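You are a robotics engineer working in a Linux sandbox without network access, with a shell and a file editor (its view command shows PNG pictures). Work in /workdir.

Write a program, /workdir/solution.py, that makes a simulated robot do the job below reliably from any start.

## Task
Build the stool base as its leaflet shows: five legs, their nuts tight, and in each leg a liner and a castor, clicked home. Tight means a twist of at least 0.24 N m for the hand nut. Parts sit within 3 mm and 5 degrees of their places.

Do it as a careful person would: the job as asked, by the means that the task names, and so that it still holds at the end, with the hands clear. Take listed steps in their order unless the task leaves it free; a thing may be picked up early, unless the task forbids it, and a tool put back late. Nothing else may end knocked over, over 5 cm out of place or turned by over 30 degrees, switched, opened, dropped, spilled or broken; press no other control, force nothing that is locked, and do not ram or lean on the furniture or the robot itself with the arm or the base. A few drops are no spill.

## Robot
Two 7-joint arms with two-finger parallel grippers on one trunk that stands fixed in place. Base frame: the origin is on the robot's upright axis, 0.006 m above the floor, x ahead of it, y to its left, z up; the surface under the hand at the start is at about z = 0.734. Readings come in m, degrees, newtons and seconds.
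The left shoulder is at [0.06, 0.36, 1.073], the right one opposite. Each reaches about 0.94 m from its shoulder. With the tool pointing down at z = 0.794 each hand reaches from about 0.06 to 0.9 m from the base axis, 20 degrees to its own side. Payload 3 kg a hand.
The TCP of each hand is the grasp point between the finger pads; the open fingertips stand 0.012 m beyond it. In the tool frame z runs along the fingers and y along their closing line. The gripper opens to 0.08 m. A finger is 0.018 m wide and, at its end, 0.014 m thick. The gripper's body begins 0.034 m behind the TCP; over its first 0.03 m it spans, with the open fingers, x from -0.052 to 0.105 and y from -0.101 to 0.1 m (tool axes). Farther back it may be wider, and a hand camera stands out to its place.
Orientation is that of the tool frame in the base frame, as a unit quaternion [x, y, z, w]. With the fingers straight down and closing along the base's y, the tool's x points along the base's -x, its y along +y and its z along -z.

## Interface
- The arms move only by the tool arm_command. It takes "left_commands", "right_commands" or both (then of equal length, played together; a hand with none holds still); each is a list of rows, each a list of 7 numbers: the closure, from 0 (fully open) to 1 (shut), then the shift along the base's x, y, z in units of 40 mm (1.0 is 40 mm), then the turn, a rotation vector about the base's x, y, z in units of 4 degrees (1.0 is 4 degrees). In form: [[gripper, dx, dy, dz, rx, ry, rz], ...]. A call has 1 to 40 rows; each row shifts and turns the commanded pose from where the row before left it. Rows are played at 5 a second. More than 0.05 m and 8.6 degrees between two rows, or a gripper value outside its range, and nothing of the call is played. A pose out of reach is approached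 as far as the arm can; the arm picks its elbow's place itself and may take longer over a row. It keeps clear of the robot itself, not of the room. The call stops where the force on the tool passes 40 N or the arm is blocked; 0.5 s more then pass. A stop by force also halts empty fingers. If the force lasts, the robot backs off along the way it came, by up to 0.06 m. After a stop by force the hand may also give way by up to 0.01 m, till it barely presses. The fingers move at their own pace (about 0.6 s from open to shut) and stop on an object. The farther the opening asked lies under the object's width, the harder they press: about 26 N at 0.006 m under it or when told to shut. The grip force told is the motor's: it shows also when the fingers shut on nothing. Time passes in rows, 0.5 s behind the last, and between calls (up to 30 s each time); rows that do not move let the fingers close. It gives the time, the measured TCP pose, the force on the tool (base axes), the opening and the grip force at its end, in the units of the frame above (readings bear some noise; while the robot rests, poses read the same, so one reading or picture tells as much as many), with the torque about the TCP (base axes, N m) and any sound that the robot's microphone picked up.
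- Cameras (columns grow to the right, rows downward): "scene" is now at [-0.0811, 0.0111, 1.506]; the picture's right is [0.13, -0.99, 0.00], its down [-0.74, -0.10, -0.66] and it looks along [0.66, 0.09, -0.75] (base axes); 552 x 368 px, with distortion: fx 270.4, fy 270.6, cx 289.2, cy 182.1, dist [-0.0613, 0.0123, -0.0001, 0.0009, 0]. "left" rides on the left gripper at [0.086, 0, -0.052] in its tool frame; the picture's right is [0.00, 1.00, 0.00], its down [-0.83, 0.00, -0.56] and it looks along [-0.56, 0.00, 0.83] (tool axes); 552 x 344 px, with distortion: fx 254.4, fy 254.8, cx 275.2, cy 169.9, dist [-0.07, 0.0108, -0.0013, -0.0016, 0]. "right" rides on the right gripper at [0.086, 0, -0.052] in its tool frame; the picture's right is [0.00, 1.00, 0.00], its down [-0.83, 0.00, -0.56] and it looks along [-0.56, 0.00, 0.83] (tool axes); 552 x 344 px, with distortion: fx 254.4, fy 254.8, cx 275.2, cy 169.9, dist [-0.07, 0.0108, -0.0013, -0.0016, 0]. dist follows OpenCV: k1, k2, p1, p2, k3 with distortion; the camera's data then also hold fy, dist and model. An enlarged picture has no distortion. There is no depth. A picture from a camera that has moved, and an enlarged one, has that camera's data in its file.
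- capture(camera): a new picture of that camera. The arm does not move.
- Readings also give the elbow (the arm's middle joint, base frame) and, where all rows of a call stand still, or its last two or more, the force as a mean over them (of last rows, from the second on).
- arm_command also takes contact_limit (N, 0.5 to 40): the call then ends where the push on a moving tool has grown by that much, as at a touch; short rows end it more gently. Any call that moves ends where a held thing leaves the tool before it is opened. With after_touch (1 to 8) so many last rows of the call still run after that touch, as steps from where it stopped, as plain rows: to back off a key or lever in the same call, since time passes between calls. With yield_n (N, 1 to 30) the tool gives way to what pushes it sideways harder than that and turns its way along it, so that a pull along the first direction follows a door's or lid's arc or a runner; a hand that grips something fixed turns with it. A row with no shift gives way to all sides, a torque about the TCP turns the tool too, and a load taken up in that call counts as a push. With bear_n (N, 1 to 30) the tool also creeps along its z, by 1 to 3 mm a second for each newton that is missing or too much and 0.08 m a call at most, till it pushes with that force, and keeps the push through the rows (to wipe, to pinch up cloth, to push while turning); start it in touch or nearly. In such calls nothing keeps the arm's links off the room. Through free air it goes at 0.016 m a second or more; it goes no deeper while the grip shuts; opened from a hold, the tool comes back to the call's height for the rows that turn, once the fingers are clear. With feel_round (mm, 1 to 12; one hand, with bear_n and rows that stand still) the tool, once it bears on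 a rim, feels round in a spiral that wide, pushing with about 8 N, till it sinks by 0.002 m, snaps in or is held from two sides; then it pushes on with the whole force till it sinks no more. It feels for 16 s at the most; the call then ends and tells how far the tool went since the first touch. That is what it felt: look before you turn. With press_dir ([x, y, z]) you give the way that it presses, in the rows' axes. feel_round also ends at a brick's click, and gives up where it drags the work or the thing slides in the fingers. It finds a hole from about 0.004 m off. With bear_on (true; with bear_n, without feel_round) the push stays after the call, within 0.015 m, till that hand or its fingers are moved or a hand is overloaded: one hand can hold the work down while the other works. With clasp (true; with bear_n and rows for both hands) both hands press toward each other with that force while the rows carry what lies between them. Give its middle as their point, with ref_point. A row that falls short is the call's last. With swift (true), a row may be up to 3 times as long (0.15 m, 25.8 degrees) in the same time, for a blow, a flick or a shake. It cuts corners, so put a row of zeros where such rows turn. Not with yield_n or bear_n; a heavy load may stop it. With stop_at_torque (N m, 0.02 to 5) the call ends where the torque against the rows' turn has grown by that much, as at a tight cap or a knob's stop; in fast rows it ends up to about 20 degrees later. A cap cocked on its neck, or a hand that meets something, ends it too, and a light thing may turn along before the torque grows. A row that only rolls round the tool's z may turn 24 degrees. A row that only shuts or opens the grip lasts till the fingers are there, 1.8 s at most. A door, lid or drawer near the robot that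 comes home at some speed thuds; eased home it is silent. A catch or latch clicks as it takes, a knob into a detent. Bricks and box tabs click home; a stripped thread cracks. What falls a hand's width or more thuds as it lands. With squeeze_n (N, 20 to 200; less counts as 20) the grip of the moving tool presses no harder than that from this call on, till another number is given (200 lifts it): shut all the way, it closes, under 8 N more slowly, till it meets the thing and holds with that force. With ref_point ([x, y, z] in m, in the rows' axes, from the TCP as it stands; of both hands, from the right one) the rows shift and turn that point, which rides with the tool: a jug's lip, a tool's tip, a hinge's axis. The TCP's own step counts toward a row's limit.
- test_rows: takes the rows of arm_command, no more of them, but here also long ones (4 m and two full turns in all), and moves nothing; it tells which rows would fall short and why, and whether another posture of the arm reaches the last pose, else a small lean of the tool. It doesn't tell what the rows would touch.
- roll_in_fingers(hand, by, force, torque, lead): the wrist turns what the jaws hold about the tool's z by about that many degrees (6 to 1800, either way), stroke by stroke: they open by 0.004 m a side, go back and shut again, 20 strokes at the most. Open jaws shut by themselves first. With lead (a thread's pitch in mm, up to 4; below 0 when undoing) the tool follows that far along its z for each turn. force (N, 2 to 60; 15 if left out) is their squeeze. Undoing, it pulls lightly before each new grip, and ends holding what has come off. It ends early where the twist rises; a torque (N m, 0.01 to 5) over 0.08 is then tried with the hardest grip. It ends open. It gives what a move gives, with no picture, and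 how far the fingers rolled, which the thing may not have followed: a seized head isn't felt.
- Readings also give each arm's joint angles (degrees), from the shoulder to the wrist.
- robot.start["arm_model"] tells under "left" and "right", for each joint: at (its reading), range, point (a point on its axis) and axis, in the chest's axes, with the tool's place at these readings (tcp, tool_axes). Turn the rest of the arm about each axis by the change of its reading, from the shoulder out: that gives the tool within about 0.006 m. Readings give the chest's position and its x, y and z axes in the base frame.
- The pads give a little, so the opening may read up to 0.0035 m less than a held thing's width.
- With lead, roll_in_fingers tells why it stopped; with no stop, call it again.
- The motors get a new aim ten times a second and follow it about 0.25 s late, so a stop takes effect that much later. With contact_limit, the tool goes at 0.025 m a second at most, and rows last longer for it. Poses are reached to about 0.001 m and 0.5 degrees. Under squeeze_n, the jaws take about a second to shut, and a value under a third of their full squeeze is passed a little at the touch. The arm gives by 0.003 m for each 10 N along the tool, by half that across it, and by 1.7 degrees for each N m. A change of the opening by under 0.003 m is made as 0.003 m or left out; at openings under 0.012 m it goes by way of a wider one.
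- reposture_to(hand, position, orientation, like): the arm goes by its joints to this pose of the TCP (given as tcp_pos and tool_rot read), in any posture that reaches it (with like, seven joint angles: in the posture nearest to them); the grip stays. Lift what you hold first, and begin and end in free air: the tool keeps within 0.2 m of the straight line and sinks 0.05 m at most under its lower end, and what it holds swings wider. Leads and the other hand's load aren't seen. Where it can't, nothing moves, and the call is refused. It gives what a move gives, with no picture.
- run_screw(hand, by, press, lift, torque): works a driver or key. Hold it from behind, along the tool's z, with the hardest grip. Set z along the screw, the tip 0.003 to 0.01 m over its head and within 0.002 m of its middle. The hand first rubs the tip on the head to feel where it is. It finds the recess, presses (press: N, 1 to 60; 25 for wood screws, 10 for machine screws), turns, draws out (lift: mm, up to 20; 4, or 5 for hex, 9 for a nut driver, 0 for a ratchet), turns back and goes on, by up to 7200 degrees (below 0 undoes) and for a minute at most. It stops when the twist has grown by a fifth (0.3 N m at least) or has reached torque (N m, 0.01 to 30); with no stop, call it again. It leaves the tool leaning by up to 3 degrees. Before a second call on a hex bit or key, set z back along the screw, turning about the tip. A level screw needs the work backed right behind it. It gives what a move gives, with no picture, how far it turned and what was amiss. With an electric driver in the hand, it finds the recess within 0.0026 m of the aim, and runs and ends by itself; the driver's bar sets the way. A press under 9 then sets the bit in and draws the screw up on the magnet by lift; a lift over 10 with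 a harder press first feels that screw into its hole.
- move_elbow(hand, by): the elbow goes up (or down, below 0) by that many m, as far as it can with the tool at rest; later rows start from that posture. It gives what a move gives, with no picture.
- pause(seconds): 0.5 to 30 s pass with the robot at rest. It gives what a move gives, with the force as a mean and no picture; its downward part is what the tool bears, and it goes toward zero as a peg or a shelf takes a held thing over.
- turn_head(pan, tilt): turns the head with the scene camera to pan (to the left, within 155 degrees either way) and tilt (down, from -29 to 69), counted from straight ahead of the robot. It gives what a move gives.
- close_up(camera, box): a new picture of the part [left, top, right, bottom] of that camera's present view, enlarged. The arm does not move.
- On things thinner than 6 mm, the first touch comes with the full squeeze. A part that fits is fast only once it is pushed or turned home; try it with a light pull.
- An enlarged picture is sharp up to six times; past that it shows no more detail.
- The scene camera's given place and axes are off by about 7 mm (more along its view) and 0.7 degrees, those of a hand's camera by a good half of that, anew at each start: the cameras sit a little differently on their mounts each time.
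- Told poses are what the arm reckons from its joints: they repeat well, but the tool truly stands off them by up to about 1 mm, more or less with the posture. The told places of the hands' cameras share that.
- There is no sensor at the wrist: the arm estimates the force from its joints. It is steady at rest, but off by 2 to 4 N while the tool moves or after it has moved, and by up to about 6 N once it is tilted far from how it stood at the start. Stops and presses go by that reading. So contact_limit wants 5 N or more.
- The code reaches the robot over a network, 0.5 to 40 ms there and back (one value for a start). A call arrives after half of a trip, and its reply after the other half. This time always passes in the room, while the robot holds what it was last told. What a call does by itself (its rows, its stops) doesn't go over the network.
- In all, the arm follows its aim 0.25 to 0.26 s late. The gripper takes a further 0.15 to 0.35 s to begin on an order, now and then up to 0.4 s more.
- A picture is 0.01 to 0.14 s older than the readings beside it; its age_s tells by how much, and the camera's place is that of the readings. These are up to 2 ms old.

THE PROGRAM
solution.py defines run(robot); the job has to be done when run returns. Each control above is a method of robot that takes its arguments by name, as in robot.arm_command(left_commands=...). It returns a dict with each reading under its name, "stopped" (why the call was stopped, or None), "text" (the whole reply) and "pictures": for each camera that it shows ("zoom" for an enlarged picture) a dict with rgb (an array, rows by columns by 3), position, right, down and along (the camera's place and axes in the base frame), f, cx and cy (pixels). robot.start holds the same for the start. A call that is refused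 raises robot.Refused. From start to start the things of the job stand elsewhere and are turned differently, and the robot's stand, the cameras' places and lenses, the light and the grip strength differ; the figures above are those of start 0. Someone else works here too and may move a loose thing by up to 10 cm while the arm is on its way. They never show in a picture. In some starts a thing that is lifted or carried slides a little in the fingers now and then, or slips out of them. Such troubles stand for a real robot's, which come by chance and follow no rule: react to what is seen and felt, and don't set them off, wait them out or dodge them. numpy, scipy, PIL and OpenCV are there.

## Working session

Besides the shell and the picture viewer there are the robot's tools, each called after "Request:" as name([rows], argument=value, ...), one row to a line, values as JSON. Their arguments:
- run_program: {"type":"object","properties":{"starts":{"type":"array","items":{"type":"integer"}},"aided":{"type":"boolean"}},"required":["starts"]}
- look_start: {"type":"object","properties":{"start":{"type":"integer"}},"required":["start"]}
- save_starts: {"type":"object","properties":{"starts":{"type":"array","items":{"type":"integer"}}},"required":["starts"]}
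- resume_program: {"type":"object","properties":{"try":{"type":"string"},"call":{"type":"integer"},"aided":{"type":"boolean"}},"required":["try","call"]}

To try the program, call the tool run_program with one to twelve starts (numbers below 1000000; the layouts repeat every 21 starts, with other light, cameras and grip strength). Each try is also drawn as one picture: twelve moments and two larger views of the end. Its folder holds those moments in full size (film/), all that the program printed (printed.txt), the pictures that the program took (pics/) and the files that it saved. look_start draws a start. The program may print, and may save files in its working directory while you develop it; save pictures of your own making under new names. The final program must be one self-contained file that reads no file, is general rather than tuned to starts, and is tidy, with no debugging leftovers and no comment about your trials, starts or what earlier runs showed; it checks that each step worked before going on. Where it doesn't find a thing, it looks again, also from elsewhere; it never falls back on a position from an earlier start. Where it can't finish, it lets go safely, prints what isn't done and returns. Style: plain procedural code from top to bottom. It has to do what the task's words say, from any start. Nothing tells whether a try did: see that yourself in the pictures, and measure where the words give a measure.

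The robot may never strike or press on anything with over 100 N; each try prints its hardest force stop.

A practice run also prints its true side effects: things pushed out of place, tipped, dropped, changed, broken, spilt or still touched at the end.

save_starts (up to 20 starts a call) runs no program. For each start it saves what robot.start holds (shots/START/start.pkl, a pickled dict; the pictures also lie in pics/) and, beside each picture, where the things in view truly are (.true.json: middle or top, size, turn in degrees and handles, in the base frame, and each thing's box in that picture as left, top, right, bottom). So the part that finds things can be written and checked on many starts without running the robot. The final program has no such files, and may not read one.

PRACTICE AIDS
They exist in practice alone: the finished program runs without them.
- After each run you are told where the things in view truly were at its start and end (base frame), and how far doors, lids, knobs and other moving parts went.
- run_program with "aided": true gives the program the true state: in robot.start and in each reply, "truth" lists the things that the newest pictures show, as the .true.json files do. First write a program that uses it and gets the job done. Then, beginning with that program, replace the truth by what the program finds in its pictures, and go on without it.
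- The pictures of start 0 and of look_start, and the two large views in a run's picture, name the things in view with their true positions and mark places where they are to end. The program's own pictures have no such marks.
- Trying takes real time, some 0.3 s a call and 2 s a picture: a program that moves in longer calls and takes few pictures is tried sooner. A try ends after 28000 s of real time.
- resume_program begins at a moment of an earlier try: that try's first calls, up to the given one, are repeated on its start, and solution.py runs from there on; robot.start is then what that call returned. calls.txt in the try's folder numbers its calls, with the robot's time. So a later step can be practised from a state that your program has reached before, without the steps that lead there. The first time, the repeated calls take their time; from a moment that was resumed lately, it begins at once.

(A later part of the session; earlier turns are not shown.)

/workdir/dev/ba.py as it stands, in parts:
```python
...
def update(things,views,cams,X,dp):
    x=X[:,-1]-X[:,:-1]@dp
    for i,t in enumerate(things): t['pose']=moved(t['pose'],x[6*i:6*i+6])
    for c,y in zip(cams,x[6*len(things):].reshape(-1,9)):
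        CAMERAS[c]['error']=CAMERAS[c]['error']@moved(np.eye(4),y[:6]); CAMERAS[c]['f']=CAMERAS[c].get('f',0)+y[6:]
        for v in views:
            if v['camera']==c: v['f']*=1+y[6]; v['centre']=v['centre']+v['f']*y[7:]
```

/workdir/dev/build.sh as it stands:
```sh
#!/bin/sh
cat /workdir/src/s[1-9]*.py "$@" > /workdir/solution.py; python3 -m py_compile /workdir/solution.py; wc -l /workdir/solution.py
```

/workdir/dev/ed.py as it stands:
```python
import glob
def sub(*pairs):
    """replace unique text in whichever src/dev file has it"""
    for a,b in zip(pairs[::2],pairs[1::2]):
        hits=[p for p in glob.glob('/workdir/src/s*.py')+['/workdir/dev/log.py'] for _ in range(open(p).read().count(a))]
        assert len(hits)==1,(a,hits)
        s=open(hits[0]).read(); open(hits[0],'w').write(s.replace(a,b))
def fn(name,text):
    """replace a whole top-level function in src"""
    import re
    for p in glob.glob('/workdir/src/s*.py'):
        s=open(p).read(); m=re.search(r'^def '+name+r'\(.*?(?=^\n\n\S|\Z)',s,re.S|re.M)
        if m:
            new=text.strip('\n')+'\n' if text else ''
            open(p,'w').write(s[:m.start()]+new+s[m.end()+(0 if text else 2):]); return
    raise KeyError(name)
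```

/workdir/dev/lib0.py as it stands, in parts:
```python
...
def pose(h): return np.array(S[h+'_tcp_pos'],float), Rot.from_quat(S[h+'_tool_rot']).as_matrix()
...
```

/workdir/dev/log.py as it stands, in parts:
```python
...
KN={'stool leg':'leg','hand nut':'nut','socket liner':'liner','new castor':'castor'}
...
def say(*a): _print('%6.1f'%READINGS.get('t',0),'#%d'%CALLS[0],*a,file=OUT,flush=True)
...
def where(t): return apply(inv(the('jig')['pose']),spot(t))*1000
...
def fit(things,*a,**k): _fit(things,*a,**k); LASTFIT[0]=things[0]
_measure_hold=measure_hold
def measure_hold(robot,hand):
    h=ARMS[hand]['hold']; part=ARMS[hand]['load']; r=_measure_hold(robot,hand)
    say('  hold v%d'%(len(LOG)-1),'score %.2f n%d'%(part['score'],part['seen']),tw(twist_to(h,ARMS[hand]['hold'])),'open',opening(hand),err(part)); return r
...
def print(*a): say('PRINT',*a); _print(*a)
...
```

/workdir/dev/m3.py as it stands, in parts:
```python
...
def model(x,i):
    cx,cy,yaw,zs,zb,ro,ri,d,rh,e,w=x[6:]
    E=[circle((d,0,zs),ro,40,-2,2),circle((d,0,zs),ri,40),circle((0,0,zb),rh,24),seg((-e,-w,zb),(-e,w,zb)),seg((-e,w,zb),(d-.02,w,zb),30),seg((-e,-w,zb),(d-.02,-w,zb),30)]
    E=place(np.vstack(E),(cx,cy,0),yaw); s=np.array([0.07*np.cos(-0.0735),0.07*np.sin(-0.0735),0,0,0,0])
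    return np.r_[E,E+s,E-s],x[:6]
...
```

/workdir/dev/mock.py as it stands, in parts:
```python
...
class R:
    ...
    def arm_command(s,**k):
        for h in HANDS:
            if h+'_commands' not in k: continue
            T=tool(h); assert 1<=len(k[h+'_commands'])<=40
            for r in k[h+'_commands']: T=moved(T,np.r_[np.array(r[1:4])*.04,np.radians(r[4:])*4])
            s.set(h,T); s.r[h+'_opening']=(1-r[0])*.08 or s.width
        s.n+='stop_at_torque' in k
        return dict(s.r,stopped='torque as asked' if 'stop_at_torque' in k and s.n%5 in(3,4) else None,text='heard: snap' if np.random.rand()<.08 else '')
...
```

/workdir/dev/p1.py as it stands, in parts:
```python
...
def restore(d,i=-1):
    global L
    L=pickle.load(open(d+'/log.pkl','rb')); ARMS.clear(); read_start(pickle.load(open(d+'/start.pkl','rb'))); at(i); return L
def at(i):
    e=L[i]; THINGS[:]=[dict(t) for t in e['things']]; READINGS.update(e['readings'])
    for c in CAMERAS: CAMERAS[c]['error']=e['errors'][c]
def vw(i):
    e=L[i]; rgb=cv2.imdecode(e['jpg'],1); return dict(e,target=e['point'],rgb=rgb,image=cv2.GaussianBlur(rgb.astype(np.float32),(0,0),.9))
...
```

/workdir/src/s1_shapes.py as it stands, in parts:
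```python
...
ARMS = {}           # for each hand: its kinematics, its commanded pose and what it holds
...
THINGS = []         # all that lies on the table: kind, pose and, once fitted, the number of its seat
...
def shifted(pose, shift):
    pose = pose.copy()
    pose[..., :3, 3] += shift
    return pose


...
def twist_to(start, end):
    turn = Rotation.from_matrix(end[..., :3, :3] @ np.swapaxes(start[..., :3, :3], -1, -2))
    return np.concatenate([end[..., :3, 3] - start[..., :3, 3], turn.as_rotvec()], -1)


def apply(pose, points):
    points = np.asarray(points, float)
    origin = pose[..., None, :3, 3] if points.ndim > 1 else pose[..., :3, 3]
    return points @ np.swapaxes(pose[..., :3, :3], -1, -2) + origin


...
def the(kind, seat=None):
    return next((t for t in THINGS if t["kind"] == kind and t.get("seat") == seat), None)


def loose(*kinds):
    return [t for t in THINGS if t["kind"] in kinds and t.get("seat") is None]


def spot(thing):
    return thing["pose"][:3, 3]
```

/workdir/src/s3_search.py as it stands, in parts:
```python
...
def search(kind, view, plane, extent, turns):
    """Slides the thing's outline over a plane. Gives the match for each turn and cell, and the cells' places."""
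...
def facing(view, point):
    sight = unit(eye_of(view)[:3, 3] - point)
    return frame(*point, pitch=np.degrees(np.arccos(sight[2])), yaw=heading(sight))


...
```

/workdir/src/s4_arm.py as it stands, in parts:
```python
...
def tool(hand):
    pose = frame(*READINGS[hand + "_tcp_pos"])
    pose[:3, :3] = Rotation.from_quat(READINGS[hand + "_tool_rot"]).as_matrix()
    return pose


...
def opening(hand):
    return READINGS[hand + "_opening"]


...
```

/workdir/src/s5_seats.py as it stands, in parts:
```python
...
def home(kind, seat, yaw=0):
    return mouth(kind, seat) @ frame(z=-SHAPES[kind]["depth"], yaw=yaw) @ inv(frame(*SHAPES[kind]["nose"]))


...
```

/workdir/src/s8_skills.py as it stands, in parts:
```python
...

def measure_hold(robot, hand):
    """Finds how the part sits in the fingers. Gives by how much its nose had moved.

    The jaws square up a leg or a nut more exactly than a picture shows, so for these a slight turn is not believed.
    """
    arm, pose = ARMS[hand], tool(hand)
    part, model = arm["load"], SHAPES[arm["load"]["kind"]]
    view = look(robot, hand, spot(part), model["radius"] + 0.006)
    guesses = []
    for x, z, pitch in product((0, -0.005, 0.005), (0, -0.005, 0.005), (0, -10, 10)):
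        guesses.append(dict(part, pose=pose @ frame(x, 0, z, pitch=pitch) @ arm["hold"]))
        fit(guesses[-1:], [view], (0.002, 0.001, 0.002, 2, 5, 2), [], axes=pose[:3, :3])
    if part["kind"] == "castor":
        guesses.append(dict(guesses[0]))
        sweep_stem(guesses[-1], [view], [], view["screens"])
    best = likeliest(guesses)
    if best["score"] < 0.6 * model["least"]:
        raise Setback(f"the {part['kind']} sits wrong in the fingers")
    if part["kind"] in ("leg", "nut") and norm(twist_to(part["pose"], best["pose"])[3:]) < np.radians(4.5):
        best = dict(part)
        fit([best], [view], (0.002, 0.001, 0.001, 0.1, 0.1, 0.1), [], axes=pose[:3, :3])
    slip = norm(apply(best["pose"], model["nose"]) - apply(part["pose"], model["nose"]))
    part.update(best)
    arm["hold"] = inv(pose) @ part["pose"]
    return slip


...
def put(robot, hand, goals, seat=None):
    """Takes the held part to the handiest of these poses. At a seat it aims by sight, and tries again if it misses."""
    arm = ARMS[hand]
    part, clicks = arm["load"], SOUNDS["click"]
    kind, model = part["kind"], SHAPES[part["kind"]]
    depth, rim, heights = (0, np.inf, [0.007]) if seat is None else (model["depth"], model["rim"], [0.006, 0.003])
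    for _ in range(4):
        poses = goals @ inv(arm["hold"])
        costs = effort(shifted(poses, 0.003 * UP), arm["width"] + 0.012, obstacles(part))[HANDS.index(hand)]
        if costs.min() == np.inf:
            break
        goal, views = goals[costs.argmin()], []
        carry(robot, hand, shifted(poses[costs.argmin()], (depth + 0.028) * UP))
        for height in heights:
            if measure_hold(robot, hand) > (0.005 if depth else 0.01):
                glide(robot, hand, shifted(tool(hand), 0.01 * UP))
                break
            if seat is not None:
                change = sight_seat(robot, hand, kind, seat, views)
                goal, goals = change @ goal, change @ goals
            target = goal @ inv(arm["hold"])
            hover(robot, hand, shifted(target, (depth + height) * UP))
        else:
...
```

```bash
cd /workdir/dev; cat > e14.py <<'E'
from ed import *
sub('''    if part["kind"] in ("leg", "nut") and norm(twist_to(part["pose"], best["pose"])[3:]) < np.radians(4.5):
        best = dict(part)
        fit([best], [view], (0.002, 0.001, 0.001, 0.1, 0.1, 0.1), [], axes=pose[:3, :3])
    slip = norm(apply(best["pose"], model["nose"]) - apply(part["pose"], model["nose"]))
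''','''    slip = apply(best["pose"], model["nose"]) - apply(part["pose"], model["nose"])
    if part["kind"] in ("leg", "nut") and norm(twist_to(part["pose"], best["pose"])[3:]) < np.radians(4.5):
        best["pose"] = shifted(part["pose"], slip)
        fit([best], [view], [0.002] * 3 + [0.1] * 3, [], (0.003, 0.002, 0.001))
''','''    return slip
''','''    return norm(slip)
''')
E
python3 e14.py; sh build.sh log.py; cat > h2.py <<'E'
import sys,re; A=sys.argv[1:]; sys.argv=['x']
exec(open('p1.py').read())
R=[]; KN={'stool leg':'leg','hand nut':'nut'}
for d in sorted(sum((glob.glob('../runs/'+a+'*') for a in A),[])):
    L=restore(d); n=9
    for l in open(d+'/out.txt'):
        m=re.search(r'PLAN \w+ \d (\w+).*-> (\w+)',l)
        if m: kind=m[1]; n=0
        m=re.search(r'hold v(\d+) score ([\d.]+) n\d+ \[(.*?)\].*err \[(.*?)\] tilt (\d+)/(\d+)',l)
        if not m or kind!='leg': continue
        n+=1; e0=np.array(m[4].split(),float)
        if n>1 or np.abs(e0).max()>15: continue
        i=int(m[1]); at(i); v=vw(i); part=min([t for t in THINGS if t['kind']==kind],key=lambda t:norm(spot(t)-L[i]['point']))
        h=v['camera']; ARMS[h].update(load=part,hold=inv(tool(h))@part['pose']); look=lambda *a:v
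        measure_hold(None,h); T=min([x for x in v['truth'] if KN.get(x['name'])==kind],key=lambda x:norm(x['centre']-spot(part)))
        R.append(np.r_[e0,1000*(spot(part)-T['centre'])])
R=np.array(R); print(len(R),R.std(0).round(2),np.abs(R).max(0).round(1))
E
python3 h2.py 027
```

```text
1844 /workdir/solution.py
51 [0.71 0.99 1.49 0.97 1.2  1.67] [1.8 3.5 5.5 4.8 5.8 4.8]
```

```bash
cd /workdir/dev; sed -i "s/^        R.append(\(.*\))$/        R.append(\1); np.abs(R[-1]).max()>2.6 and print(d[8:],i,R[-1].round(1),m[3],m[2],'%.2f'%part['score'],m[6])/" h2.py; python3 h2.py 026 027 | sed 's/  */ /g'
```

```text
026_start1003 130 [-1.3 0.8 -2.9 -1.6 0.9 -1.6] -1.4 -0.5 2. -0.5 1.1 -0.2 0.57 0.57 0
026_start1016 140 [-0.6 0.5 -4.2 -0.6 0.6 -4.2] -1.9 0.1 4.5 0.3 0. -0. 0.62 0.60 0
026_start2160 90 [ 0.8 -1.4 0.5 0.6 -1. -3.5] -0.6 0.8 -0.3 0.2 -2.9 -0.1 0.57 0.56 0
026_start3002 81 [ 1. -1.4 1.6 0.6 -1. 2.9] 2.7 -0.1 -1.2 0.7 1.2 0.2 0.62 0.62 0
027_start1003 95 [ 0. -0.9 2.9 -1. -1.3 -1.2] 1.3 0.3 -3.2 0.3 -3.2 -0.6 0.60 0.48 0
027_start1003 101 [ 0.6 0.9 -4.4 0.4 0.6 -3.2] -0.2 -0.1 3.9 0. 1. 0.3 0.63 0.61 0
027_start3001 73 [0.3 0.8 2.8 0.2 0.8 2.7] -0. 0.3 -1.6 0.4 -0.1 0. 0.60 0.59 0
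027_start3013 103 [ 0.8 -3.3 -1.2 0.3 -3.1 -4.3] -2.1 0.7 -1.1 -0.1 -2.4 -0.4 0.63 0.53 0
027_start3014 90 [-0.5 -0.7 -3.1 -0.7 -0.5 -3.6] -1.2 0. 3. -0.5 0.3 -0.6 0.58 0.57 0
027_start3015 84 [-1.3 3.5 -0.5 -4.8 5.8 -0.5] -3. -0.1 1.2 0.5 0.7 0.7 0.60 0.52 1
027_start3017 85 [-0.2 -1. -5.5 -0.1 0.3 -4.8] -2.1 0.3 4.9 -0.2 1.3 -0.7 0.61 0.55 0
027_start3018 90 [ 0.2 -1. 1.7 -0.5 -1.6 -3.8] -0.7 0.3 -2.1 0.3 -4.1 -0.4 0.48 0.44 0
115 [0.66 0.88 1.29 0.8 0.98 1.41] [1.8 3.5 5.5 4.8 5.8 4.8]
```

```bash
cd /workdir/dev; cat > e15.py <<'E'
from ed import *
sub('''    slip = apply(best["pose"], model["nose"]) - apply(part["pose"], model["nose"])
    if part["kind"] in ("leg", "nut") and norm(twist_to(part["pose"], best["pose"])[3:]) < np.radians(4.5):
        best["pose"] = shifted(part["pose"], slip)
        fit([best], [view], [0.002] * 3 + [0.1] * 3, [], (0.003, 0.002, 0.001))
''','''    nose = apply(part["pose"], model["nose"])
    slip, turn = norm(apply(best["pose"], model["nose"]) - nose), norm(twist_to(part["pose"], best["pose"])[3:])
    if part["kind"] in ("leg", "nut") and slip < 0.0075 and turn < np.radians(4.5):
        best = dict(part)
        fit([best], [view], (0.002, 0.002, 0.0002, 0.05, 0.05, 0.05), [], axes=facing(view, nose)[:3, :3])
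        slip = norm(spot(best) - spot(part))
''','''    return norm(slip)
''','''    return slip
''','''more exactly than a picture shows, so for these a slight turn is not believed.''',
'''more exactly than a picture shows turns and distances.
    Unless such a part has plainly slid, it is therefore only shifted across the line of sight.''')
E
python3 e15.py; sh build.sh log.py; python3 h2.py 026 027 | sed 's/  */ /g'
```

```text
1847 /workdir/solution.py
026_start1003 130 [-1.3 0.8 -2.9 -1.3 0.9 -0.4] -1.4 -0.5 2. -0.5 1.1 -0.2 0.57 0.50 0
026_start1016 140 [-0.6 0.5 -4.2 0.1 0.9 0.6] -1.9 0.1 4.5 0.3 0. -0. 0.62 0.51 0
026_start2160 96 [-0.2 0.8 -0.9 -0.3 -2.1 3.1] -0.5 -1.3 4.2 -1.4 0.6 1.8 0.58 0.42 7
027_start1003 95 [ 0. -0.9 2.9 -0.6 -0.6 -0.6] 1.3 0.3 -3.2 0.3 -3.2 -0.6 0.60 0.50 0
027_start1003 101 [ 0.6 0.9 -4.4 -1.1 0.9 -0.7] -0.2 -0.1 3.9 0. 1. 0.3 0.63 0.51 0
027_start3001 73 [0.3 0.8 2.8 0.7 1.1 1.6] -0. 0.3 -1.6 0.4 -0.1 0. 0.60 0.54 0
027_start3013 103 [ 0.8 -3.3 -1.2 -0.2 -1.2 -1.3] -2.1 0.7 -1.1 -0.1 -2.4 -0.4 0.63 0.47 0
027_start3014 90 [-0.5 -0.7 -3.1 -0.2 -1.3 0.1] -1.2 0. 3. -0.5 0.3 -0.6 0.58 0.52 0
027_start3015 84 [-1.3 3.5 -0.5 -2.5 -0.7 -0.5] -3. -0.1 1.2 0.5 0.7 0.7 0.60 0.42 1
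027_start3017 85 [-0.2 -1. -5.5 0.1 -1.1 -0.2] -2.1 0.3 4.9 -0.2 1.3 -0.7 0.61 0.48 0
115 [0.66 0.88 1.29 0.65 0.81 0.69] [1.8 3.5 5.5 2.5 2.1 3.1]
```

```bash
cd /workdir/dev; cat > e16.py <<'E'
from ed import *
sub('''def measure_hold(robot, hand):
''','''def measure_hold(robot, hand, untouched):
''','''    if part["kind"] in ("leg", "nut") and slip''','''    if untouched and part["kind"] in ("leg", "nut") and slip''',
'''    Unless such a part has plainly slid, it''','''    Unless such a part has touched something or plainly slid, it''',
'''    for _ in range(4):
        poses = goals''','''    for attempt in range(4):
        poses = goals''','''measure_hold(robot, hand) >''','''measure_hold(robot, hand, attempt == 0) >''',
'''def measure_hold(robot,hand):''','''def measure_hold(robot,hand,*a):''','''_measure_hold(robot,hand)''','''_measure_hold(robot,hand,*a)''')
E
python3 e16.py; cat > t10.py <<'E'

# dev stress test: my own harness lets go of parts on the way, and misses a click
RNG=[None]; DROP=[None]; _carry2=carry; _play2=play; DROPS=Counter()
def carry(robot,hand,target):
    RNG[0]=RNG[0] or np.random.default_rng(int(robot.start['pictures']['scene']['rgb'].sum()))
    d=norm((tool(hand)-target)[:3,3]); k=ARMS[hand]['load']['kind']
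    DROP[0]=int(RNG[0].uniform(0,1)*(2+d/.017)) if d>.1 and DROPS[k]<1 and RNG[0].uniform()<.3 else None
    try: _carry2(robot,hand,target)
    finally: DROP[0]=None
def play(robot,hand,steps,**k):
    if DROP[0] is None: return _play2(robot,hand,steps,**k)
    if DROP[0]>=len(steps): DROP[0]-=len(steps); return _play2(robot,hand,steps,**k)
    n=DROP[0]+1; DROP[0]=None; _play2(robot,hand,steps[:n],**k); p=ARMS[hand]['load']; DROPS[p['kind']]+=1
    say('TESTDROP',p['kind'],where(p).round()); c=max(0,1-(opening(hand)+.008)/.08)
    robot.arm_command(**{hand+'_commands':[[c]+[0]*6]*5})
    _play2(robot,hand,[np.r_[0,0,.01,0,0,0]]*0+[np.zeros(6)]*6)
    return _play2(robot,hand,steps[n:] or [np.zeros(6)],**k)
_put=put; MISSED=[0]
def put(robot,hand,goals,seat=None):
    p=ARMS[hand]['load']; _put(robot,hand,goals,seat)
    if p['kind']=='castor' and p.get('fast') and not MISSED[0] and RNG[0].uniform()<.15: MISSED[0]=1; p['fast']=False; say('TESTMISS')
E
sh build.sh log.py t10.py; timeout 580 python3 mock.py ../runs/017_start42 2>&1 | tail -8; grep -c TEST /tmp/out.txt
```

```text
1868 /workdir/solution.py
leg 5: the leg could not be set in place
leg 5: the leg could not be set in place
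leg 2: the leg could not be set in place
leg 2: the leg could not be set in place
leg 1: the leg could not be set in place
leg 1: no way was found to bring a leg there
castor 2: no way was found to bring a castor there
The stool base is built.
4
```

Request:
run_program(starts=[3016,3020,3021,3022,3023,3024,3025,3026,3027,3028,3029,3030], aided=true)

```text
start 3016: the program ran to its end; ended at 4880 s after 3718 calls; force stops 0; side effects: none; picture: runs/028_start3016/film.png
truly, at the start (base frame, m): stool leg middle [0.494, -0.2, 0.757], turned -85.0 degrees; socket liner middle [0.534, 0.469, 0.765], turned -93.0 degrees; stool leg middle [0.566, -0.232, 0.757], turned -93.0 degrees; socket liner middle [0.609, 0.465, 0.765], turned -93.0 degrees; stool leg middle [0.636, -0.236, 0.757], turned -93.0 degrees; socket liner middle [0.685, 0.461, 0.765], turned -93.0 degrees; stool leg middle [0.706, -0.239, 0.757], turned -93.0 degrees; socket liner middle [0.761, 0.457, 0.765], turned -93.0 degrees; stool leg middle [0.807, -0.187, 0.757], turned 78.0 degrees; socket liner middle [0.837, 0.453, 0.765], turned -93.0 degrees; hand nut middle [0.53, 0.41, 0.777], turned -93.0 degrees; new castor middle [0.481, 0.271, 0.767], turned -174.0 degrees; hand nut middle [0.606, 0.406, 0.777], turned -93.0 degrees; new castor middle [0.584, 0.608, 0.755], turned -40.0 degrees; hand nut middle [0.682, 0.402, 0.777], turned -93.0 degrees; new castor middle [0.596, 0.294, 0.767], turned 108.0 degrees
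truly, at the end (base frame, m): socket liner middle [0.506, 0.132, 0.789], turned 53.0 degrees; stool leg middle [0.586, 0.128, 0.781], turned 177.0 degrees; new castor middle [0.5, 0.144, 0.818], turned 29.0 degrees
leg 5: the leg has slipped out of the fingers
leg 2: the leg could not be set in place
leg 2: the leg could not be set in place
leg 2: no way was found to bring a leg there
leg 2: no way was found to bring a leg there
leg 2: no way was found to bring a leg there
leg 2: no way was found to bring a leg there
leg 2: no way was found to bring a leg there
leg 2: no way was found to bring a leg there
leg 2: no way was found to bring a leg there
leg 2: no way was found to bring a leg there
leg 2: no way was found to bring a leg there
leg 2: no way was found to bring a leg there
nut 4: the nut has slipped out of the fingers
nut 5: the fingers did not get the nut
liner 1: the liner has slipped out of the fingers
castor 5: the castor has slipped out of the fingers
Not done: leg 2, nut 2, liner 2, castor 2

start 3020: the program ran to its end; ended at 2961 s after 2196 calls; force stops 0; side effects: none; picture: runs/028_start3020/film.png
truly, at the start (base frame, m): stool leg middle [0.463, -0.122, 0.771], turned 77.0 degrees; socket liner middle [0.552, 0.424, 0.782], turned -95.0 degrees; stool leg middle [0.569, -0.199, 0.774], turned -100.0 degrees; socket liner middle [0.628, 0.418, 0.782], turned -95.0 degrees; stool leg middle [0.637, -0.284, 0.774], turned -95.0 degrees; socket liner middle [0.703, 0.412, 0.782], turned -95.0 degrees; stool leg middle [0.706, -0.289, 0.774], turned -95.0 degrees; socket liner middle [0.779, 0.406, 0.782], turned -95.0 degrees; stool leg middle [0.863, -0.302, 0.774], turned 168.0 degrees; socket liner middle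 [0.855, 0.4, 0.782], turned -95.0 degrees; hand nut middle [0.547, 0.365, 0.794], turned -95.0 degrees; new castor middle [0.576, 0.294, 0.784], turned 165.0 degrees; hand nut middle [0.623, 0.359, 0.794], turned -95.0 degrees; new castor middle [0.676, 0.497, 0.799], turned -163.0 degrees; hand nut middle [0.699, 0.353, 0.794], turned -95.0 degrees; new castor middle [0.536, 0.169, 0.784], turned 173.0 degrees
truly, at the end (base frame, m): stool leg middle [0.7, 0.202, 0.798], turned 103.0 degrees; socket liner middle [0.567, 0.241, 0.773], turned -145.0 degrees; stool leg middle [0.595, 0.082, 0.798], turned 176.0 degrees; socket liner middle [0.682, 0.28, 0.806], turned 55.0 degrees; stool leg middle [0.677, -0.052, 0.798], turned -112.0 degrees; socket liner middle [0.646, -0.126, 0.806], turned -140.0 degrees; new castor middle [0.656, -0.117, 0.836], turned -45.0 degrees; new castor middle [0.691, 0.271, 0.836], turned -135.0 degrees; hand nut middle [0.717, 0.125, 0.816], turned 121.0 degrees; hand nut middle [0.708, 0.021, 0.816], turned 109.0 degrees; lever middle [0.616, -0.614, 0.787], turned -95.0 degrees
leg 3: the leg has slipped out of the fingers
nut 5: the nut has slipped out of the fingers
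nut 5: the nut is not where it was
nut 5: the nut is not where it was
nut 1: the hand met something on its way down
nut 1: the castor has slipped out of the fingers
nut 1: no way was found to bring a nut there
nut 1: no way was found to bring a nut there
nut 1: no way was found to bring a nut there
nut 1: no way was found to bring a nut there
nut 1: no way was found to bring a nut there
nut 1: no way was found to bring a nut there
nut 1: no way was found to bring a nut there
nut 1: no way was found to bring a nut there
nut 1: no way was found to bring a nut there
nut 1: no way was found to bring a nut there
nut 1: no way was found to bring a nut there
liner 3: the liner has slipped out of the fingers
castor 2: the castor has slipped out of the fingers
castor 2: the castor has slipped out of the fingers
Not done: nut 1, liner 1, castor 1

start 3021: the program ran to its end; ended at 2334 s after 1826 calls; force stops 0; side effects: none; picture: runs/028_start3021/film.png
truly, at the start (base frame, m): stool leg middle [0.359, -0.279, 0.772], turned -85.0 degrees; socket liner middle [0.302, 0.417, 0.78], turned -85.0 degrees; stool leg middle [0.428, -0.274, 0.772], turned -85.0 degrees; socket liner middle [0.378, 0.423, 0.78], turned -85.0 degrees; stool leg middle [0.498, -0.268, 0.772], turned -85.0 degrees; socket liner middle [0.453, 0.429, 0.78], turned -85.0 degrees; stool leg middle [0.567, -0.143, 0.772], turned 80.0 degrees; socket liner middle [0.529, 0.435, 0.78], turned -85.0 degrees; stool leg middle [0.75, -0.13, 0.772], turned -75.0 degrees; socket liner middle [0.605, 0.442, 0.78], turned -85.0 degrees; hand nut middle [0.307, 0.358, 0.792], turned -85.0 degrees; new castor middle [0.438, 0.597, 0.765], turned 67.0 degrees; hand nut middle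 [0.382, 0.364, 0.792], turned -85.0 degrees; new castor middle [0.335, 0.304, 0.782], turned 134.0 degrees; hand nut middle [0.458, 0.37, 0.792], turned -85.0 degrees; new castor middle [0.463, 0.493, 0.801], turned -85.0 degrees
truly, at the end (base frame, m): stool leg middle [0.4, 0.087, 0.796], turned -176.0 degrees; socket liner middle [0.32, 0.081, 0.804], turned 14.0 degrees; new castor middle [0.328, 0.071, 0.833], turned -138.0 degrees; glass cloth middle [0.59, 0.7, 0.755], its own corners [[0.409, 0.805, 0.75], [0.42, 0.564, 0.75], [0.77, 0.568, 0.753], [0.751, 0.838, 0.753]], 71% lying open; tissue middle [0.658, -0.685, 0.795], its own corners [[0.713, -0.605, 0.782], [0.726, -0.755, 0.782], [0.617, -0.756, 0.837], [0.608, -0.619, 0.839]], 75% lying open
leg 4: the leg has slipped out of the fingers
leg 2: the leg has slipped out of the fingers
nut 2: the nut has slipped out of the fingers
liner 4: the liner has slipped out of the fingers
liner 5: the liner has slipped out of the fingers
liner 5: the liner has slipped out of the fingers
castor 4: the castor has slipped out of the fingers
The stool base is built.

start 3022: the program ran to its end; ended at 5547 s after 4021 calls; force stops 0; side effects: none; picture: runs/028_start3022/film.png
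truly, at the start (base frame, m): stool leg middle [0.437, -0.214, 0.769], turned -92.0 degrees; socket liner middle [0.46, 0.484, 0.777], turned -92.0 degrees; stool leg middle [0.507, -0.216, 0.769], turned -92.0 degrees; socket liner middle [0.536, 0.482, 0.777], turned -92.0 degrees; stool leg middle [0.577, -0.218, 0.769], turned -92.0 degrees; socket liner middle [0.612, 0.479, 0.777], turned -92.0 degrees; stool leg middle [0.647, -0.221, 0.769], turned -92.0 degrees; socket liner middle [0.688, 0.477, 0.777], turned -92.0 degrees; stool leg middle [0.809, -0.175, 0.769], turned 3.0 degrees; socket liner middle [0.764, 0.474, 0.777], turned -92.0 degrees; hand nut middle [0.458, 0.425, 0.79], turned -92.0 degrees; new castor middle [0.456, 0.63, 0.768], turned -57.0 degrees; hand nut middle [0.534, 0.423, 0.79], turned -92.0 degrees; new castor middle [0.495, 0.221, 0.78], turned -177.0 degrees; hand nut middle [0.61, 0.42, 0.79], turned -92.0 degrees; new castor middle [0.461, 0.358, 0.78], turned -41.0 degrees
truly, at the end (base frame, m): stool leg middle [0.608, 0.015, 0.793], turned -110.0 degrees; stool leg middle [0.617, 0.271, 0.793], turned 105.0 degrees; stool leg middle [0.519, 0.146, 0.793], turned 178.0 degrees; socket liner middle [0.579, -0.061, 0.801], turned 117.0 degrees; hand nut middle [0.635, 0.089, 0.812], turned 148.0 degrees; new castor middle [0.573, -0.049, 0.831], turned 30.0 degrees; hand nut middle [0.639, 0.194, 0.812], turned -25.0 degrees
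leg 4: the leg has slipped out of the fingers
leg 4: the leg could not be set in place
leg 4: the leg could not be set in place
leg 4: the leg could not be set in place
leg 4: the leg could not be set in place
leg 4: no way was found to bring a leg there
leg 4: no way was found to bring a leg there
leg 4: no way was found to bring a leg there
leg 4: no way was found to bring a leg there
leg 4: no way was found to bring a leg there
leg 4: no way was found to bring a leg there
leg 4: no way was found to bring a leg there
leg 4: no way was found to bring a leg there
leg 4: no way was found to bring a leg there
leg 4: no way was found to bring a leg there
nut 3: the nut has slipped out of the fingers
nut 3: something is in the way
nut 3: the hand met something on its way down
nut 3: the hand met something on its way down
nut 1: no way was found to bring a nut there
nut 1: no way was found to bring a nut there
nut 1: no way was found to bring a nut there
nut 1: no way was found to bring a nut there
nut 1: no way was found to bring a nut there
nut 1: no way was found to bring a nut there
nut 1: no way was found to bring a nut there
nut 1: no way was found to bring a nut there
nut 1: no way was found to bring a nut there
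nut 1: no way was found to bring a nut there
nut 1: no way was found to bring a nut there
nut 1: no way was found to bring a nut there
nut 1: no way was found to bring a nut there
nut 1: no way was found to bring a nut there
nut 1: no way was found to bring a nut there
liner 3: the liner has slipped out of the fingers
Not done: leg 4, nut 1, nut 4, liner 1, liner 4, castor 1, castor 4

start 3023: the program ran to its end; ended at 3245 s after 2334 calls; force stops 0; side effects: none; picture: runs/028_start3023/film.png
truly, at the start (base frame, m): stool leg middle [0.381, -0.262, 0.767], turned 107.0 degrees; socket liner middle [0.326, 0.414, 0.775], turned -84.0 degrees; stool leg middle [0.478, -0.197, 0.767], turned -83.0 degrees; socket liner middle [0.402, 0.422, 0.775], turned -84.0 degrees; stool leg middle [0.538, -0.267, 0.767], turned -84.0 degrees; socket liner middle [0.477, 0.429, 0.775], turned -84.0 degrees; stool leg middle [0.608, -0.259, 0.767], turned -84.0 degrees; socket liner middle [0.553, 0.437, 0.775], turned -84.0 degrees; stool leg middle [0.76, -0.135, 0.767], turned 163.0 degrees; socket liner middle [0.628, 0.445, 0.775], turned -84.0 degrees; hand nut middle [0.332, 0.355, 0.788], turned -84.0 degrees; new castor middle [0.377, 0.223, 0.778], turned 91.0 degrees; hand nut middle [0.408, 0.363, 0.788], turned -84.0 degrees; new castor middle [0.429, 0.254, 0.778], turned -76.0 degrees; hand nut middle [0.483, 0.371, 0.788], turned -84.0 degrees; new castor middle [0.485, 0.494, 0.796], turned -84.0 degrees
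truly, at the end (base frame, m): stool leg middle [0.537, -0.031, 0.791], turned -102.0 degrees; socket liner middle [0.52, -0.11, 0.799], turned -51.0 degrees; stool leg middle [0.616, -0.191, 0.767], turned 90.0 degrees; new castor middle [0.53, -0.119, 0.829], turned -135.0 degrees; glass cloth middle [0.608, 0.702, 0.752], its own corners [[0.424, 0.803, 0.745], [0.448, 0.556, 0.746], [0.794, 0.594, 0.749], [0.765, 0.844, 0.748]], 69% lying open
leg 2: the leg has slipped out of the fingers
leg 1: no way was found to bring a leg there
leg 1: no way was found to bring a leg there
leg 1: no way was found to bring a leg there
leg 1: no way was found to bring a leg there
leg 1: no way was found to bring a leg there
leg 1: no way was found to bring a leg there
leg 1: no way was found to bring a leg there
leg 1: no way was found to bring a leg there
leg 1: no way was found to bring a leg there
leg 1: no way was found to bring a leg there
leg 1: no way was found to bring a leg there
leg 1: no way was found to bring a leg there
leg 1: no way was found to bring a leg there
leg 1: no way was found to bring a leg there
leg 1: no way was found to bring a leg there
nut 5: the nut has slipped out of the fingers
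liner 5: the liner has slipped out of the fingers
castor 4: the castor has slipped out of the fingers
Not done: leg 1, nut 1, liner 1, castor 1

start 3024: the program ran to its end; ended at 4285 s after 2966 calls; force stops 0; side effects: none; picture: runs/028_start3024/film.png
truly, at the start (base frame, m): stool leg middle [0.446, -0.246, 0.76], turned -98.0 degrees; socket liner middle [0.495, 0.451, 0.768], turned -94.0 degrees; stool leg middle [0.51, -0.251, 0.76], turned -94.0 degrees; socket liner middle [0.571, 0.445, 0.768], turned -94.0 degrees; stool leg middle [0.58, -0.257, 0.76], turned -94.0 degrees; socket liner middle [0.646, 0.439, 0.768], turned -94.0 degrees; stool leg middle [0.65, -0.262, 0.76], turned -94.0 degrees; socket liner middle [0.722, 0.433, 0.768], turned -94.0 degrees; stool leg middle [0.819, -0.264, 0.76], turned -30.0 degrees; socket liner middle [0.798, 0.427, 0.768], turned -94.0 degrees; hand nut middle [0.49, 0.392, 0.78], turned -94.0 degrees; new castor middle [0.514, 0.512, 0.789], turned -94.0 degrees; hand nut middle [0.566, 0.386, 0.78], turned -94.0 degrees; new castor middle [0.463, 0.295, 0.77], turned 98.0 degrees; hand nut middle [0.642, 0.38, 0.78], turned -94.0 degrees; new castor middle [0.624, 0.587, 0.759], turned 174.0 degrees
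truly, at the end (base frame, m): stool leg middle [0.621, -0.025, 0.784], turned -112.0 degrees; stool leg middle [0.538, 0.11, 0.784], turned 175.0 degrees; socket liner middle [0.624, 0.308, 0.792], turned -130.0 degrees; stool leg middle [0.642, 0.229, 0.784], turned 103.0 degrees; socket liner middle [0.59, -0.1, 0.792], turned -113.0 degrees; hand nut middle [0.651, 0.048, 0.802], turned 158.0 degrees; new castor middle [0.618, 0.319, 0.822], turned 30.0 degrees; hand nut middle [0.66, 0.152, 0.802], turned 30.0 degrees; new castor middle [0.6, -0.09, 0.822], turned -46.0 degrees
leg 3: the leg has slipped out of the fingers
leg 5: the leg has slipped out of the fingers
nut 2: the nut has slipped out of the fingers
nut 1: no way was found to bring a nut there
nut 1: no way was found to bring a nut there
nut 1: no way was found to bring a nut there
nut 1: no way was found to bring a nut there
nut 1: no way was found to bring a nut there
nut 1: no way was found to bring a nut there
nut 1: no way was found to bring a nut there
nut 1: no way was found to bring a nut there
nut 1: no way was found to bring a nut there
nut 1: no way was found to bring a nut there
nut 1: no way was found to bring a nut there
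nut 1: no way was found to bring a nut there
nut 1: no way was found to bring a nut there
nut 1: no way was found to bring a nut there
nut 1: no way was found to bring a nut there
liner 2: the liner has slipped out of the fingers
castor 2: the castor has slipped out of the fingers
Not done: nut 1, liner 1, castor 1

start 3025: the program ran to its end; ended at 3461 s after 2426 calls; force stops 0; side effects: none; picture: runs/028_start3025/film.png
truly, at the start (base frame, m): stool leg middle [0.479, -0.354, 0.773], turned -93.0 degrees; socket liner middle [0.517, 0.343, 0.781], turned -93.0 degrees; stool leg middle [0.553, -0.255, 0.773], turned -101.0 degrees; socket liner middle [0.593, 0.339, 0.781], turned -93.0 degrees; stool leg middle [0.619, -0.362, 0.773], turned -93.0 degrees; socket liner middle [0.669, 0.335, 0.781], turned -93.0 degrees; stool leg middle [0.711, -0.365, 0.773], turned -109.0 degrees; socket liner middle [0.745, 0.331, 0.781], turned -93.0 degrees; stool leg middle [0.881, -0.281, 0.773], turned 157.0 degrees; socket liner middle [0.821, 0.327, 0.781], turned -93.0 degrees; hand nut middle [0.514, 0.284, 0.794], turned -93.0 degrees; new castor middle [0.541, 0.192, 0.784], turned -138.0 degrees; hand nut middle [0.59, 0.28, 0.794], turned -93.0 degrees; new castor middle [0.609, 0.47, 0.776], turned 86.0 degrees; hand nut middle [0.666, 0.276, 0.794], turned -93.0 degrees; new castor middle [0.687, 0.397, 0.803], turned -93.0 degrees
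truly, at the end (base frame, m): stool leg middle [0.816, 0.069, 0.797], turned 32.0 degrees; stool leg middle [0.569, 0.003, 0.797], turned 177.0 degrees; stool leg middle [0.807, -0.089, 0.797], turned -39.0 degrees; stool leg middle [0.668, 0.126, 0.797], turned 105.0 degrees; socket liner middle [0.624, -0.203, 0.805], turned 133.0 degrees; stool leg middle [0.654, -0.128, 0.797], turned -112.0 degrees; socket liner middle [0.647, 0.203, 0.805], turned -95.0 degrees; hand nut middle [0.689, 0.049, 0.816], turned 154.0 degrees; new castor middle [0.541, 0.192, 0.784], turned -138.0 degrees; hand nut middle [0.746, -0.038, 0.816], turned -173.0 degrees; hand nut middle [0.749, 0.026, 0.816], turned 110.0 degrees; new castor middle [0.636, 0.197, 0.835], turned 119.0 degrees; hand nut middle [0.683, -0.055, 0.816], turned 101.0 degrees; new castor middle [0.636, -0.197, 0.835], turned -61.0 degrees; hand nut middle [0.648, -0.001, 0.816], turned -169.0 degrees; lever middle [0.606, -0.692, 0.786], turned -93.0 degrees
leg 4: the leg has slipped out of the fingers
nut 3: the nut has slipped out of the fingers
liner 3: the liner has slipped out of the fingers
liner 1: no way was found to bring a liner there
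liner 1: no way was found to bring a liner there
liner 1: no way was found to bring a liner there
liner 1: no way was found to bring a liner there
liner 1: no way was found to bring a liner there
liner 1: no way was found to bring a liner there
liner 1: no way was found to bring a liner there
liner 1: no way was found to bring a liner there
liner 1: no way was found to bring a liner there
liner 1: no way was found to bring a liner there
liner 1: no way was found to bring a liner there
liner 1: no way was found to bring a liner there
liner 1: no way was found to bring a liner there
liner 1: no way was found to bring a liner there
liner 1: no way was found to bring a liner there
castor 3: the castor has slipped out of the fingers
castor 4: the castor has slipped out of the fingers
Not done: liner 1, castor 1

start 3026: the program ran to its end; ended at 2243 s after 1791 calls; force stops 0; side effects: none; picture: runs/028_start3026/film.png
truly, at the start (base frame, m): stool leg middle [0.33, -0.249, 0.76], turned -89.0 degrees; socket liner middle [0.341, 0.387, 0.768], turned -90.0 degrees; stool leg middle [0.41, -0.312, 0.76], turned -90.0 degrees; socket liner middle [0.417, 0.387, 0.768], turned -90.0 degrees; stool leg middle [0.48, -0.312, 0.76], turned -90.0 degrees; socket liner middle [0.493, 0.386, 0.768], turned -90.0 degrees; stool leg middle [0.645, -0.301, 0.76], turned 162.0 degrees; socket liner middle [0.569, 0.386, 0.768], turned -90.0 degrees; stool leg middle [0.703, -0.194, 0.76], turned 169.0 degrees; socket liner middle [0.645, 0.386, 0.768], turned -90.0 degrees; hand nut middle [0.341, 0.328, 0.78], turned -90.0 degrees; new castor middle [0.356, 0.45, 0.789], turned -90.0 degrees; hand nut middle [0.417, 0.328, 0.78], turned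 -90.0 degrees; new castor middle [0.345, 0.189, 0.77], turned 50.0 degrees; hand nut middle [0.493, 0.327, 0.78], turned -90.0 degrees; new castor middle [0.463, 0.18, 0.77], turned 132.0 degrees
truly, at the end (base frame, m): stool leg middle [0.411, 0.049, 0.784], turned -180.0 degrees; socket liner middle [0.33, 0.048, 0.792], turned -22.0 degrees; new castor middle [0.339, 0.058, 0.822], turned -45.0 degrees; lever middle [0.484, -0.643, 0.773], turned -90.0 degrees; tissue middle [0.604, -0.741, 0.783], its own corners [[0.666, -0.666, 0.77], [0.666, -0.816, 0.77], [0.558, -0.809, 0.825], [0.56, -0.672, 0.827]], 75% lying open
leg 3: the hand met something on its way down
leg 4: the leg has slipped out of the fingers
leg 5: the castor has slipped out of the fingers
nut 5: the nut has slipped out of the fingers
The stool base is built.

start 3027: the program ran to its end; ended at 2352 s after 1844 calls; force stops 0; side effects: none; picture: runs/028_start3027/film.png
truly, at the start (base frame, m): stool leg middle [0.472, -0.312, 0.756], turned -90.0 degrees; socket liner middle [0.467, 0.387, 0.764], turned -90.0 degrees; stool leg middle [0.542, -0.311, 0.756], turned -90.0 degrees; socket liner middle [0.543, 0.387, 0.764], turned -90.0 degrees; stool leg middle [0.612, -0.311, 0.756], turned -90.0 degrees; socket liner middle [0.619, 0.388, 0.764], turned -90.0 degrees; stool leg middle [0.682, -0.31, 0.756], turned -90.0 degrees; socket liner middle [0.695, 0.388, 0.764], turned -90.0 degrees; stool leg middle [0.844, -0.258, 0.756], turned 36.0 degrees; socket liner middle [0.771, 0.389, 0.764], turned -90.0 degrees; hand nut middle [0.467, 0.328, 0.776], turned -90.0 degrees; new castor middle [0.607, 0.261, 0.78], turned 175.0 degrees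; hand nut middle [0.543, 0.328, 0.776], turned -90.0 degrees; new castor middle [0.463, 0.236, 0.766], turned -58.0 degrees; hand nut middle [0.619, 0.329, 0.776], turned -90.0 degrees; new castor middle [0.555, 0.511, 0.754], turned 176.0 degrees
truly, at the end (base frame, m): socket liner middle [0.467, 0.386, 0.764], turned -90.0 degrees; stool leg middle [0.632, -0.077, 0.78], turned -108.0 degrees; stool leg middle [0.634, 0.18, 0.78], turned 107.0 degrees; socket liner middle [0.61, 0.257, 0.788], turned -142.0 degrees; stool leg middle [0.539, 0.051, 0.78], turned 180.0 degrees; socket liner middle [0.607, -0.154, 0.788], turned -125.0 degrees; hand nut middle [0.657, -0.001, 0.798], turned 64.0 degrees; hand nut middle [0.58, 0.289, 0.755], turned 10.0 degrees; new castor middle [0.616, -0.145, 0.818], turned -46.0 degrees; new castor middle [0.555, 0.511, 0.754], turned 176.0 degrees; hand nut middle [0.657, 0.103, 0.798], turned -86.0 degrees; new castor middle [0.62, 0.266, 0.818], turned -45.0 degrees; lever middle [0.62, -0.642, 0.769], turned -90.0 degrees
leg 4: the leg has slipped out of the fingers
nut 5: the nut has slipped out of the fingers
nut 1: no way was found to bring a nut there
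nut 1: no way was found to bring a nut there
nut 1: no way was found to bring a nut there
nut 1: no way was found to bring a nut there
nut 1: no way was found to bring a nut there
nut 1: no way was found to bring a nut there
nut 1: no way was found to bring a nut there
nut 1: no way was found to bring a nut there
nut 1: no way was found to bring a nut there
nut 1: no way was found to bring a nut there
nut 1: no way was found to bring a nut there
nut 1: no way was found to bring a nut there
castor 4: the castor has slipped out of the fingers
Not done: nut 1, liner 1, castor 1

start 3028: the program ran to its end; ended at 2356 s after 1884 calls; force stops 0; side effects: none; picture: runs/028_start3028/film.png
truly, at the start (base frame, m): stool leg middle [0.536, -0.209, 0.765], turned -86.0 degrees; socket liner middle [0.488, 0.488, 0.773], turned -86.0 degrees; stool leg middle [0.606, -0.204, 0.765], turned -86.0 degrees; socket liner middle [0.564, 0.493, 0.773], turned -86.0 degrees; stool leg middle [0.675, -0.2, 0.765], turned -86.0 degrees; socket liner middle [0.64, 0.498, 0.773], turned -86.0 degrees; stool leg middle [0.745, -0.195, 0.765], turned -86.0 degrees; socket liner middle [0.716, 0.503, 0.773], turned -86.0 degrees; stool leg middle [0.877, -0.077, 0.765], turned 56.0 degrees; socket liner middle [0.791, 0.508, 0.773], turned -86.0 degrees; hand nut middle [0.492, 0.429, 0.786], turned -86.0 degrees; new castor middle [0.582, 0.378, 0.776], turned -141.0 degrees; hand nut middle [0.568, 0.434, 0.786], turned -86.0 degrees; new castor middle [0.469, 0.341, 0.776], turned 168.0 degrees; hand nut middle [0.644, 0.439, 0.786], turned -86.0 degrees; new castor middle [0.65, 0.562, 0.795], turned -86.0 degrees
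truly, at the end (base frame, m): stool leg middle [0.682, 0.036, 0.789], turned -104.0 degrees; socket liner middle [0.662, -0.043, 0.797], turned 139.0 degrees; new castor middle [0.649, -0.046, 0.827], turned 105.0 degrees
leg 3: the leg has slipped out of the fingers
nut 4: the nut has slipped out of the fingers
nut 1: the castor has slipped out of the fingers
nut 1: no way was found to bring a nut there
nut 1: no way was found to bring a nut there
nut 1: no way was found to bring a nut there
nut 1: no way was found to bring a nut there
nut 1: no way was found to bring a nut there
nut 1: no way was found to bring a nut there
nut 1: no way was found to bring a nut there
nut 1: no way was found to bring a nut there
nut 1: no way was found to bring a nut there
nut 1: no way was found to bring a nut there
nut 1: no way was found to bring a nut there
nut 1: no way was found to bring a nut there
liner 3: the liner has slipped out of the fingers
Not done: nut 1, liner 1, castor 1

start 3029: the program ran to its end; ended at 2338 s after 1863 calls; force stops 0; side effects: none; picture: runs/028_start3029/film.png
truly, at the start (base frame, m): stool leg middle [0.462, -0.175, 0.756], turned -103.0 degrees; socket liner middle [0.559, 0.389, 0.767], turned -95.0 degrees; stool leg middle [0.57, -0.214, 0.759], turned -106.0 degrees; socket liner middle [0.635, 0.382, 0.767], turned -95.0 degrees; stool leg middle [0.633, -0.319, 0.759], turned -95.0 degrees; socket liner middle [0.71, 0.375, 0.767], turned -95.0 degrees; stool leg middle [0.703, -0.326, 0.759], turned -95.0 degrees; socket liner middle [0.786, 0.368, 0.767], turned -95.0 degrees; stool leg middle [0.855, -0.323, 0.759], turned 25.0 degrees; socket liner middle [0.862, 0.361, 0.767], turned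 -95.0 degrees; hand nut middle [0.554, 0.331, 0.779], turned -95.0 degrees; new castor middle [0.528, 0.274, 0.769], turned -174.0 degrees; hand nut middle [0.629, 0.324, 0.779], turned -95.0 degrees; new castor middle [0.66, 0.511, 0.757], turned -54.0 degrees; hand nut middle [0.705, 0.316, 0.779], turned -95.0 degrees; new castor middle [0.731, 0.437, 0.788], turned -95.0 degrees
truly, at the end (base frame, m): stool leg middle [0.597, 0.047, 0.783], turned 175.0 degrees; socket liner middle [0.517, 0.054, 0.791], turned 95.0 degrees; new castor middle [0.511, 0.065, 0.821], turned 29.0 degrees; lever middle [0.607, -0.649, 0.772], turned -95.0 degrees
leg 5: the castor has slipped out of the fingers
nut 3: the nut has slipped out of the fingers
The stool base is built.

start 3030: the program ran to its end; ended at 2215 s after 1780 calls; force stops 0; side effects: none; picture: runs/028_start3030/film.png
truly, at the start (base frame, m): stool leg middle [0.43, -0.168, 0.759], turned 84.0 degrees; socket liner middle [0.448, 0.412, 0.767], turned -92.0 degrees; stool leg middle [0.5, -0.288, 0.759], turned -92.0 degrees; socket liner middle [0.524, 0.41, 0.767], turned -92.0 degrees; stool leg middle [0.57, -0.29, 0.759], turned -92.0 degrees; socket liner middle [0.6, 0.408, 0.767], turned -92.0 degrees; stool leg middle [0.66, -0.219, 0.759], turned -93.0 degrees; socket liner middle [0.676, 0.406, 0.767], turned -92.0 degrees; stool leg middle [0.746, -0.282, 0.759], turned -111.0 degrees; socket liner middle [0.752, 0.404, 0.767], turned -92.0 degrees; hand nut middle [0.447, 0.353, 0.779], turned -92.0 degrees; new castor middle [0.464, 0.474, 0.788], turned -92.0 degrees; hand nut middle [0.523, 0.351, 0.779], turned -92.0 degrees; new castor middle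 [0.504, 0.291, 0.769], turned -90.0 degrees; hand nut middle [0.599, 0.349, 0.779], turned -92.0 degrees; new castor middle [0.616, 0.47, 0.788], turned -92.0 degrees
truly, at the end (base frame, m): stool leg middle [0.599, -0.057, 0.783], turned -109.0 degrees; socket liner middle [0.572, -0.133, 0.791], turned 58.0 degrees; new castor middle [0.566, -0.122, 0.82], turned 30.0 degrees; lever middle [0.566, -0.621, 0.772], turned -92.0 degrees
leg 4: the leg has slipped out of the fingers
nut 5: the nut has slipped out of the fingers
nut 1: no way was found to bring a nut there
nut 1: no way was found to bring a nut there
nut 1: no way was found to bring a nut there
nut 1: no way was found to bring a nut there
nut 1: no way was found to bring a nut there
nut 1: no way was found to bring a nut there
nut 1: no way was found to bring a nut there
nut 1: no way was found to bring a nut there
nut 1: no way was found to bring a nut there
nut 1: no way was found to bring a nut there
nut 1: no way was found to bring a nut there
nut 1: no way was found to bring a nut there
nut 1: no way was found to bring a nut there
nut 1: no way was found to bring a nut there
castor 5: the castor has slipped out of the fingers
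Not done: nut 1, liner 1, castor 1
```

```bash
cd /workdir/dev; cat > q.py <<'E'
import sys,re; sys.argv=['x']
exec(open('p1.py').read())
KN={'stool leg':'leg','hand nut':'nut','socket liner':'liner','new castor':'castor'}
for r,ks in dict({'3016':['leg'],'3020':['nut'],'3022':['leg','nut'],'3023':['leg'],'3024':['nut'],'3025':['liner'],'3027':['nut'],'3028':['nut'],'3030':['nut']}).items():
    d='../runs/028_start'+r; L=restore(d); J=inv(the('jig')['pose']); txt=open(d+'/out.txt').read()
    for k in ks:
        print(r,k,re.findall(r'#(\d+) TESTDROP '+k+' (.*)',txt),'known',[(where(t['pose']).tolist(),t['pose'][:3,2].round(2).tolist()) for t in loose(k)])
        seen={}
        for i,e in enumerate(L[:-1]):
            for t in e['truth'] or []:
                if KN.get(t['name'])==k:
                    p=apply(J,t['centre'])
                    if min(norm((t['centre']-home(k,s)[:3,3])[:2]) for s in range(5))>.005: seen[i]=((p*1000).round().tolist(),t['tilt'],t['turn'] if 'turn' in t else None)
        print('     truth',list(seen.items())[-1:],len(L))
E
python3 q.py
```

```text
3016 leg [('287', '[  -8. -181.   91.]')] known []
     truth [(813, ([1.0, -160.0, 18.0], 90, None))] 815
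3020 nut [('770', '[-18.  52.  96.]')] known [([-89.0, 118.0, 4.0], [-0.0, 0.0, 1.0])]
     truth [(477, ([-90.0, 118.0, 9.0], 180, None))] 479
3022 leg [('198', '[100.  43. 103.]')] known [([-239.0, 311.0, -6.0], [0.56, -0.02, 0.83])]
     truth [(1263, ([154.0, 49.0, 28.0], 93, None))] 1265
3022 nut [('1694', '[ 35.  -0. 129.]')] known [([66.0, -95.0, 4.0], [0.0, 0.0, 1.0])]
     truth [(1263, ([104.0, 94.0, 10.0], 180, None))] 1265
3023 leg [('321', '[ 135. -163.  107.]')] known [([20.0, -295.0, 13.0], [-0.0, 0.0, 1.0])]
     truth [(691, ([20.0, -296.0, 12.0], 0, None))] 693
3024 nut [('831', '[-13. -35.  96.]')] known []
     truth [(198, ([-206.0, 277.0, 32.0], 0, None))] 885
3025 liner [('1162', '[  2.  78. 101.]')] known []
     truth [(573, ([48.0, 90.0, 13.0], 180, None))] 575
3027 nut [('699', '[-94. 206.  78.]')] known [([-93.0, 239.0, 11.0], [-0.07, -0.38, 0.92])]
     truth [(376, ([-93.0, 238.0, 11.0], 22, None))] 378
3028 nut [('614', '[-11. 169.  74.]')] known [([-16.0, 137.0, 4.0], [-0.0, 0.0, 1.0])]
     truth [(400, ([-16.0, 138.0, 9.0], 180, None))] 402
3030 nut [('683', '[-77. 174.  77.]')] known [([-111.0, 167.0, 4.0], [-0.0, -0.0, 1.0])]
     truth [(403, ([-111.0, 167.0, 9.0], 180, None))] 405
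```

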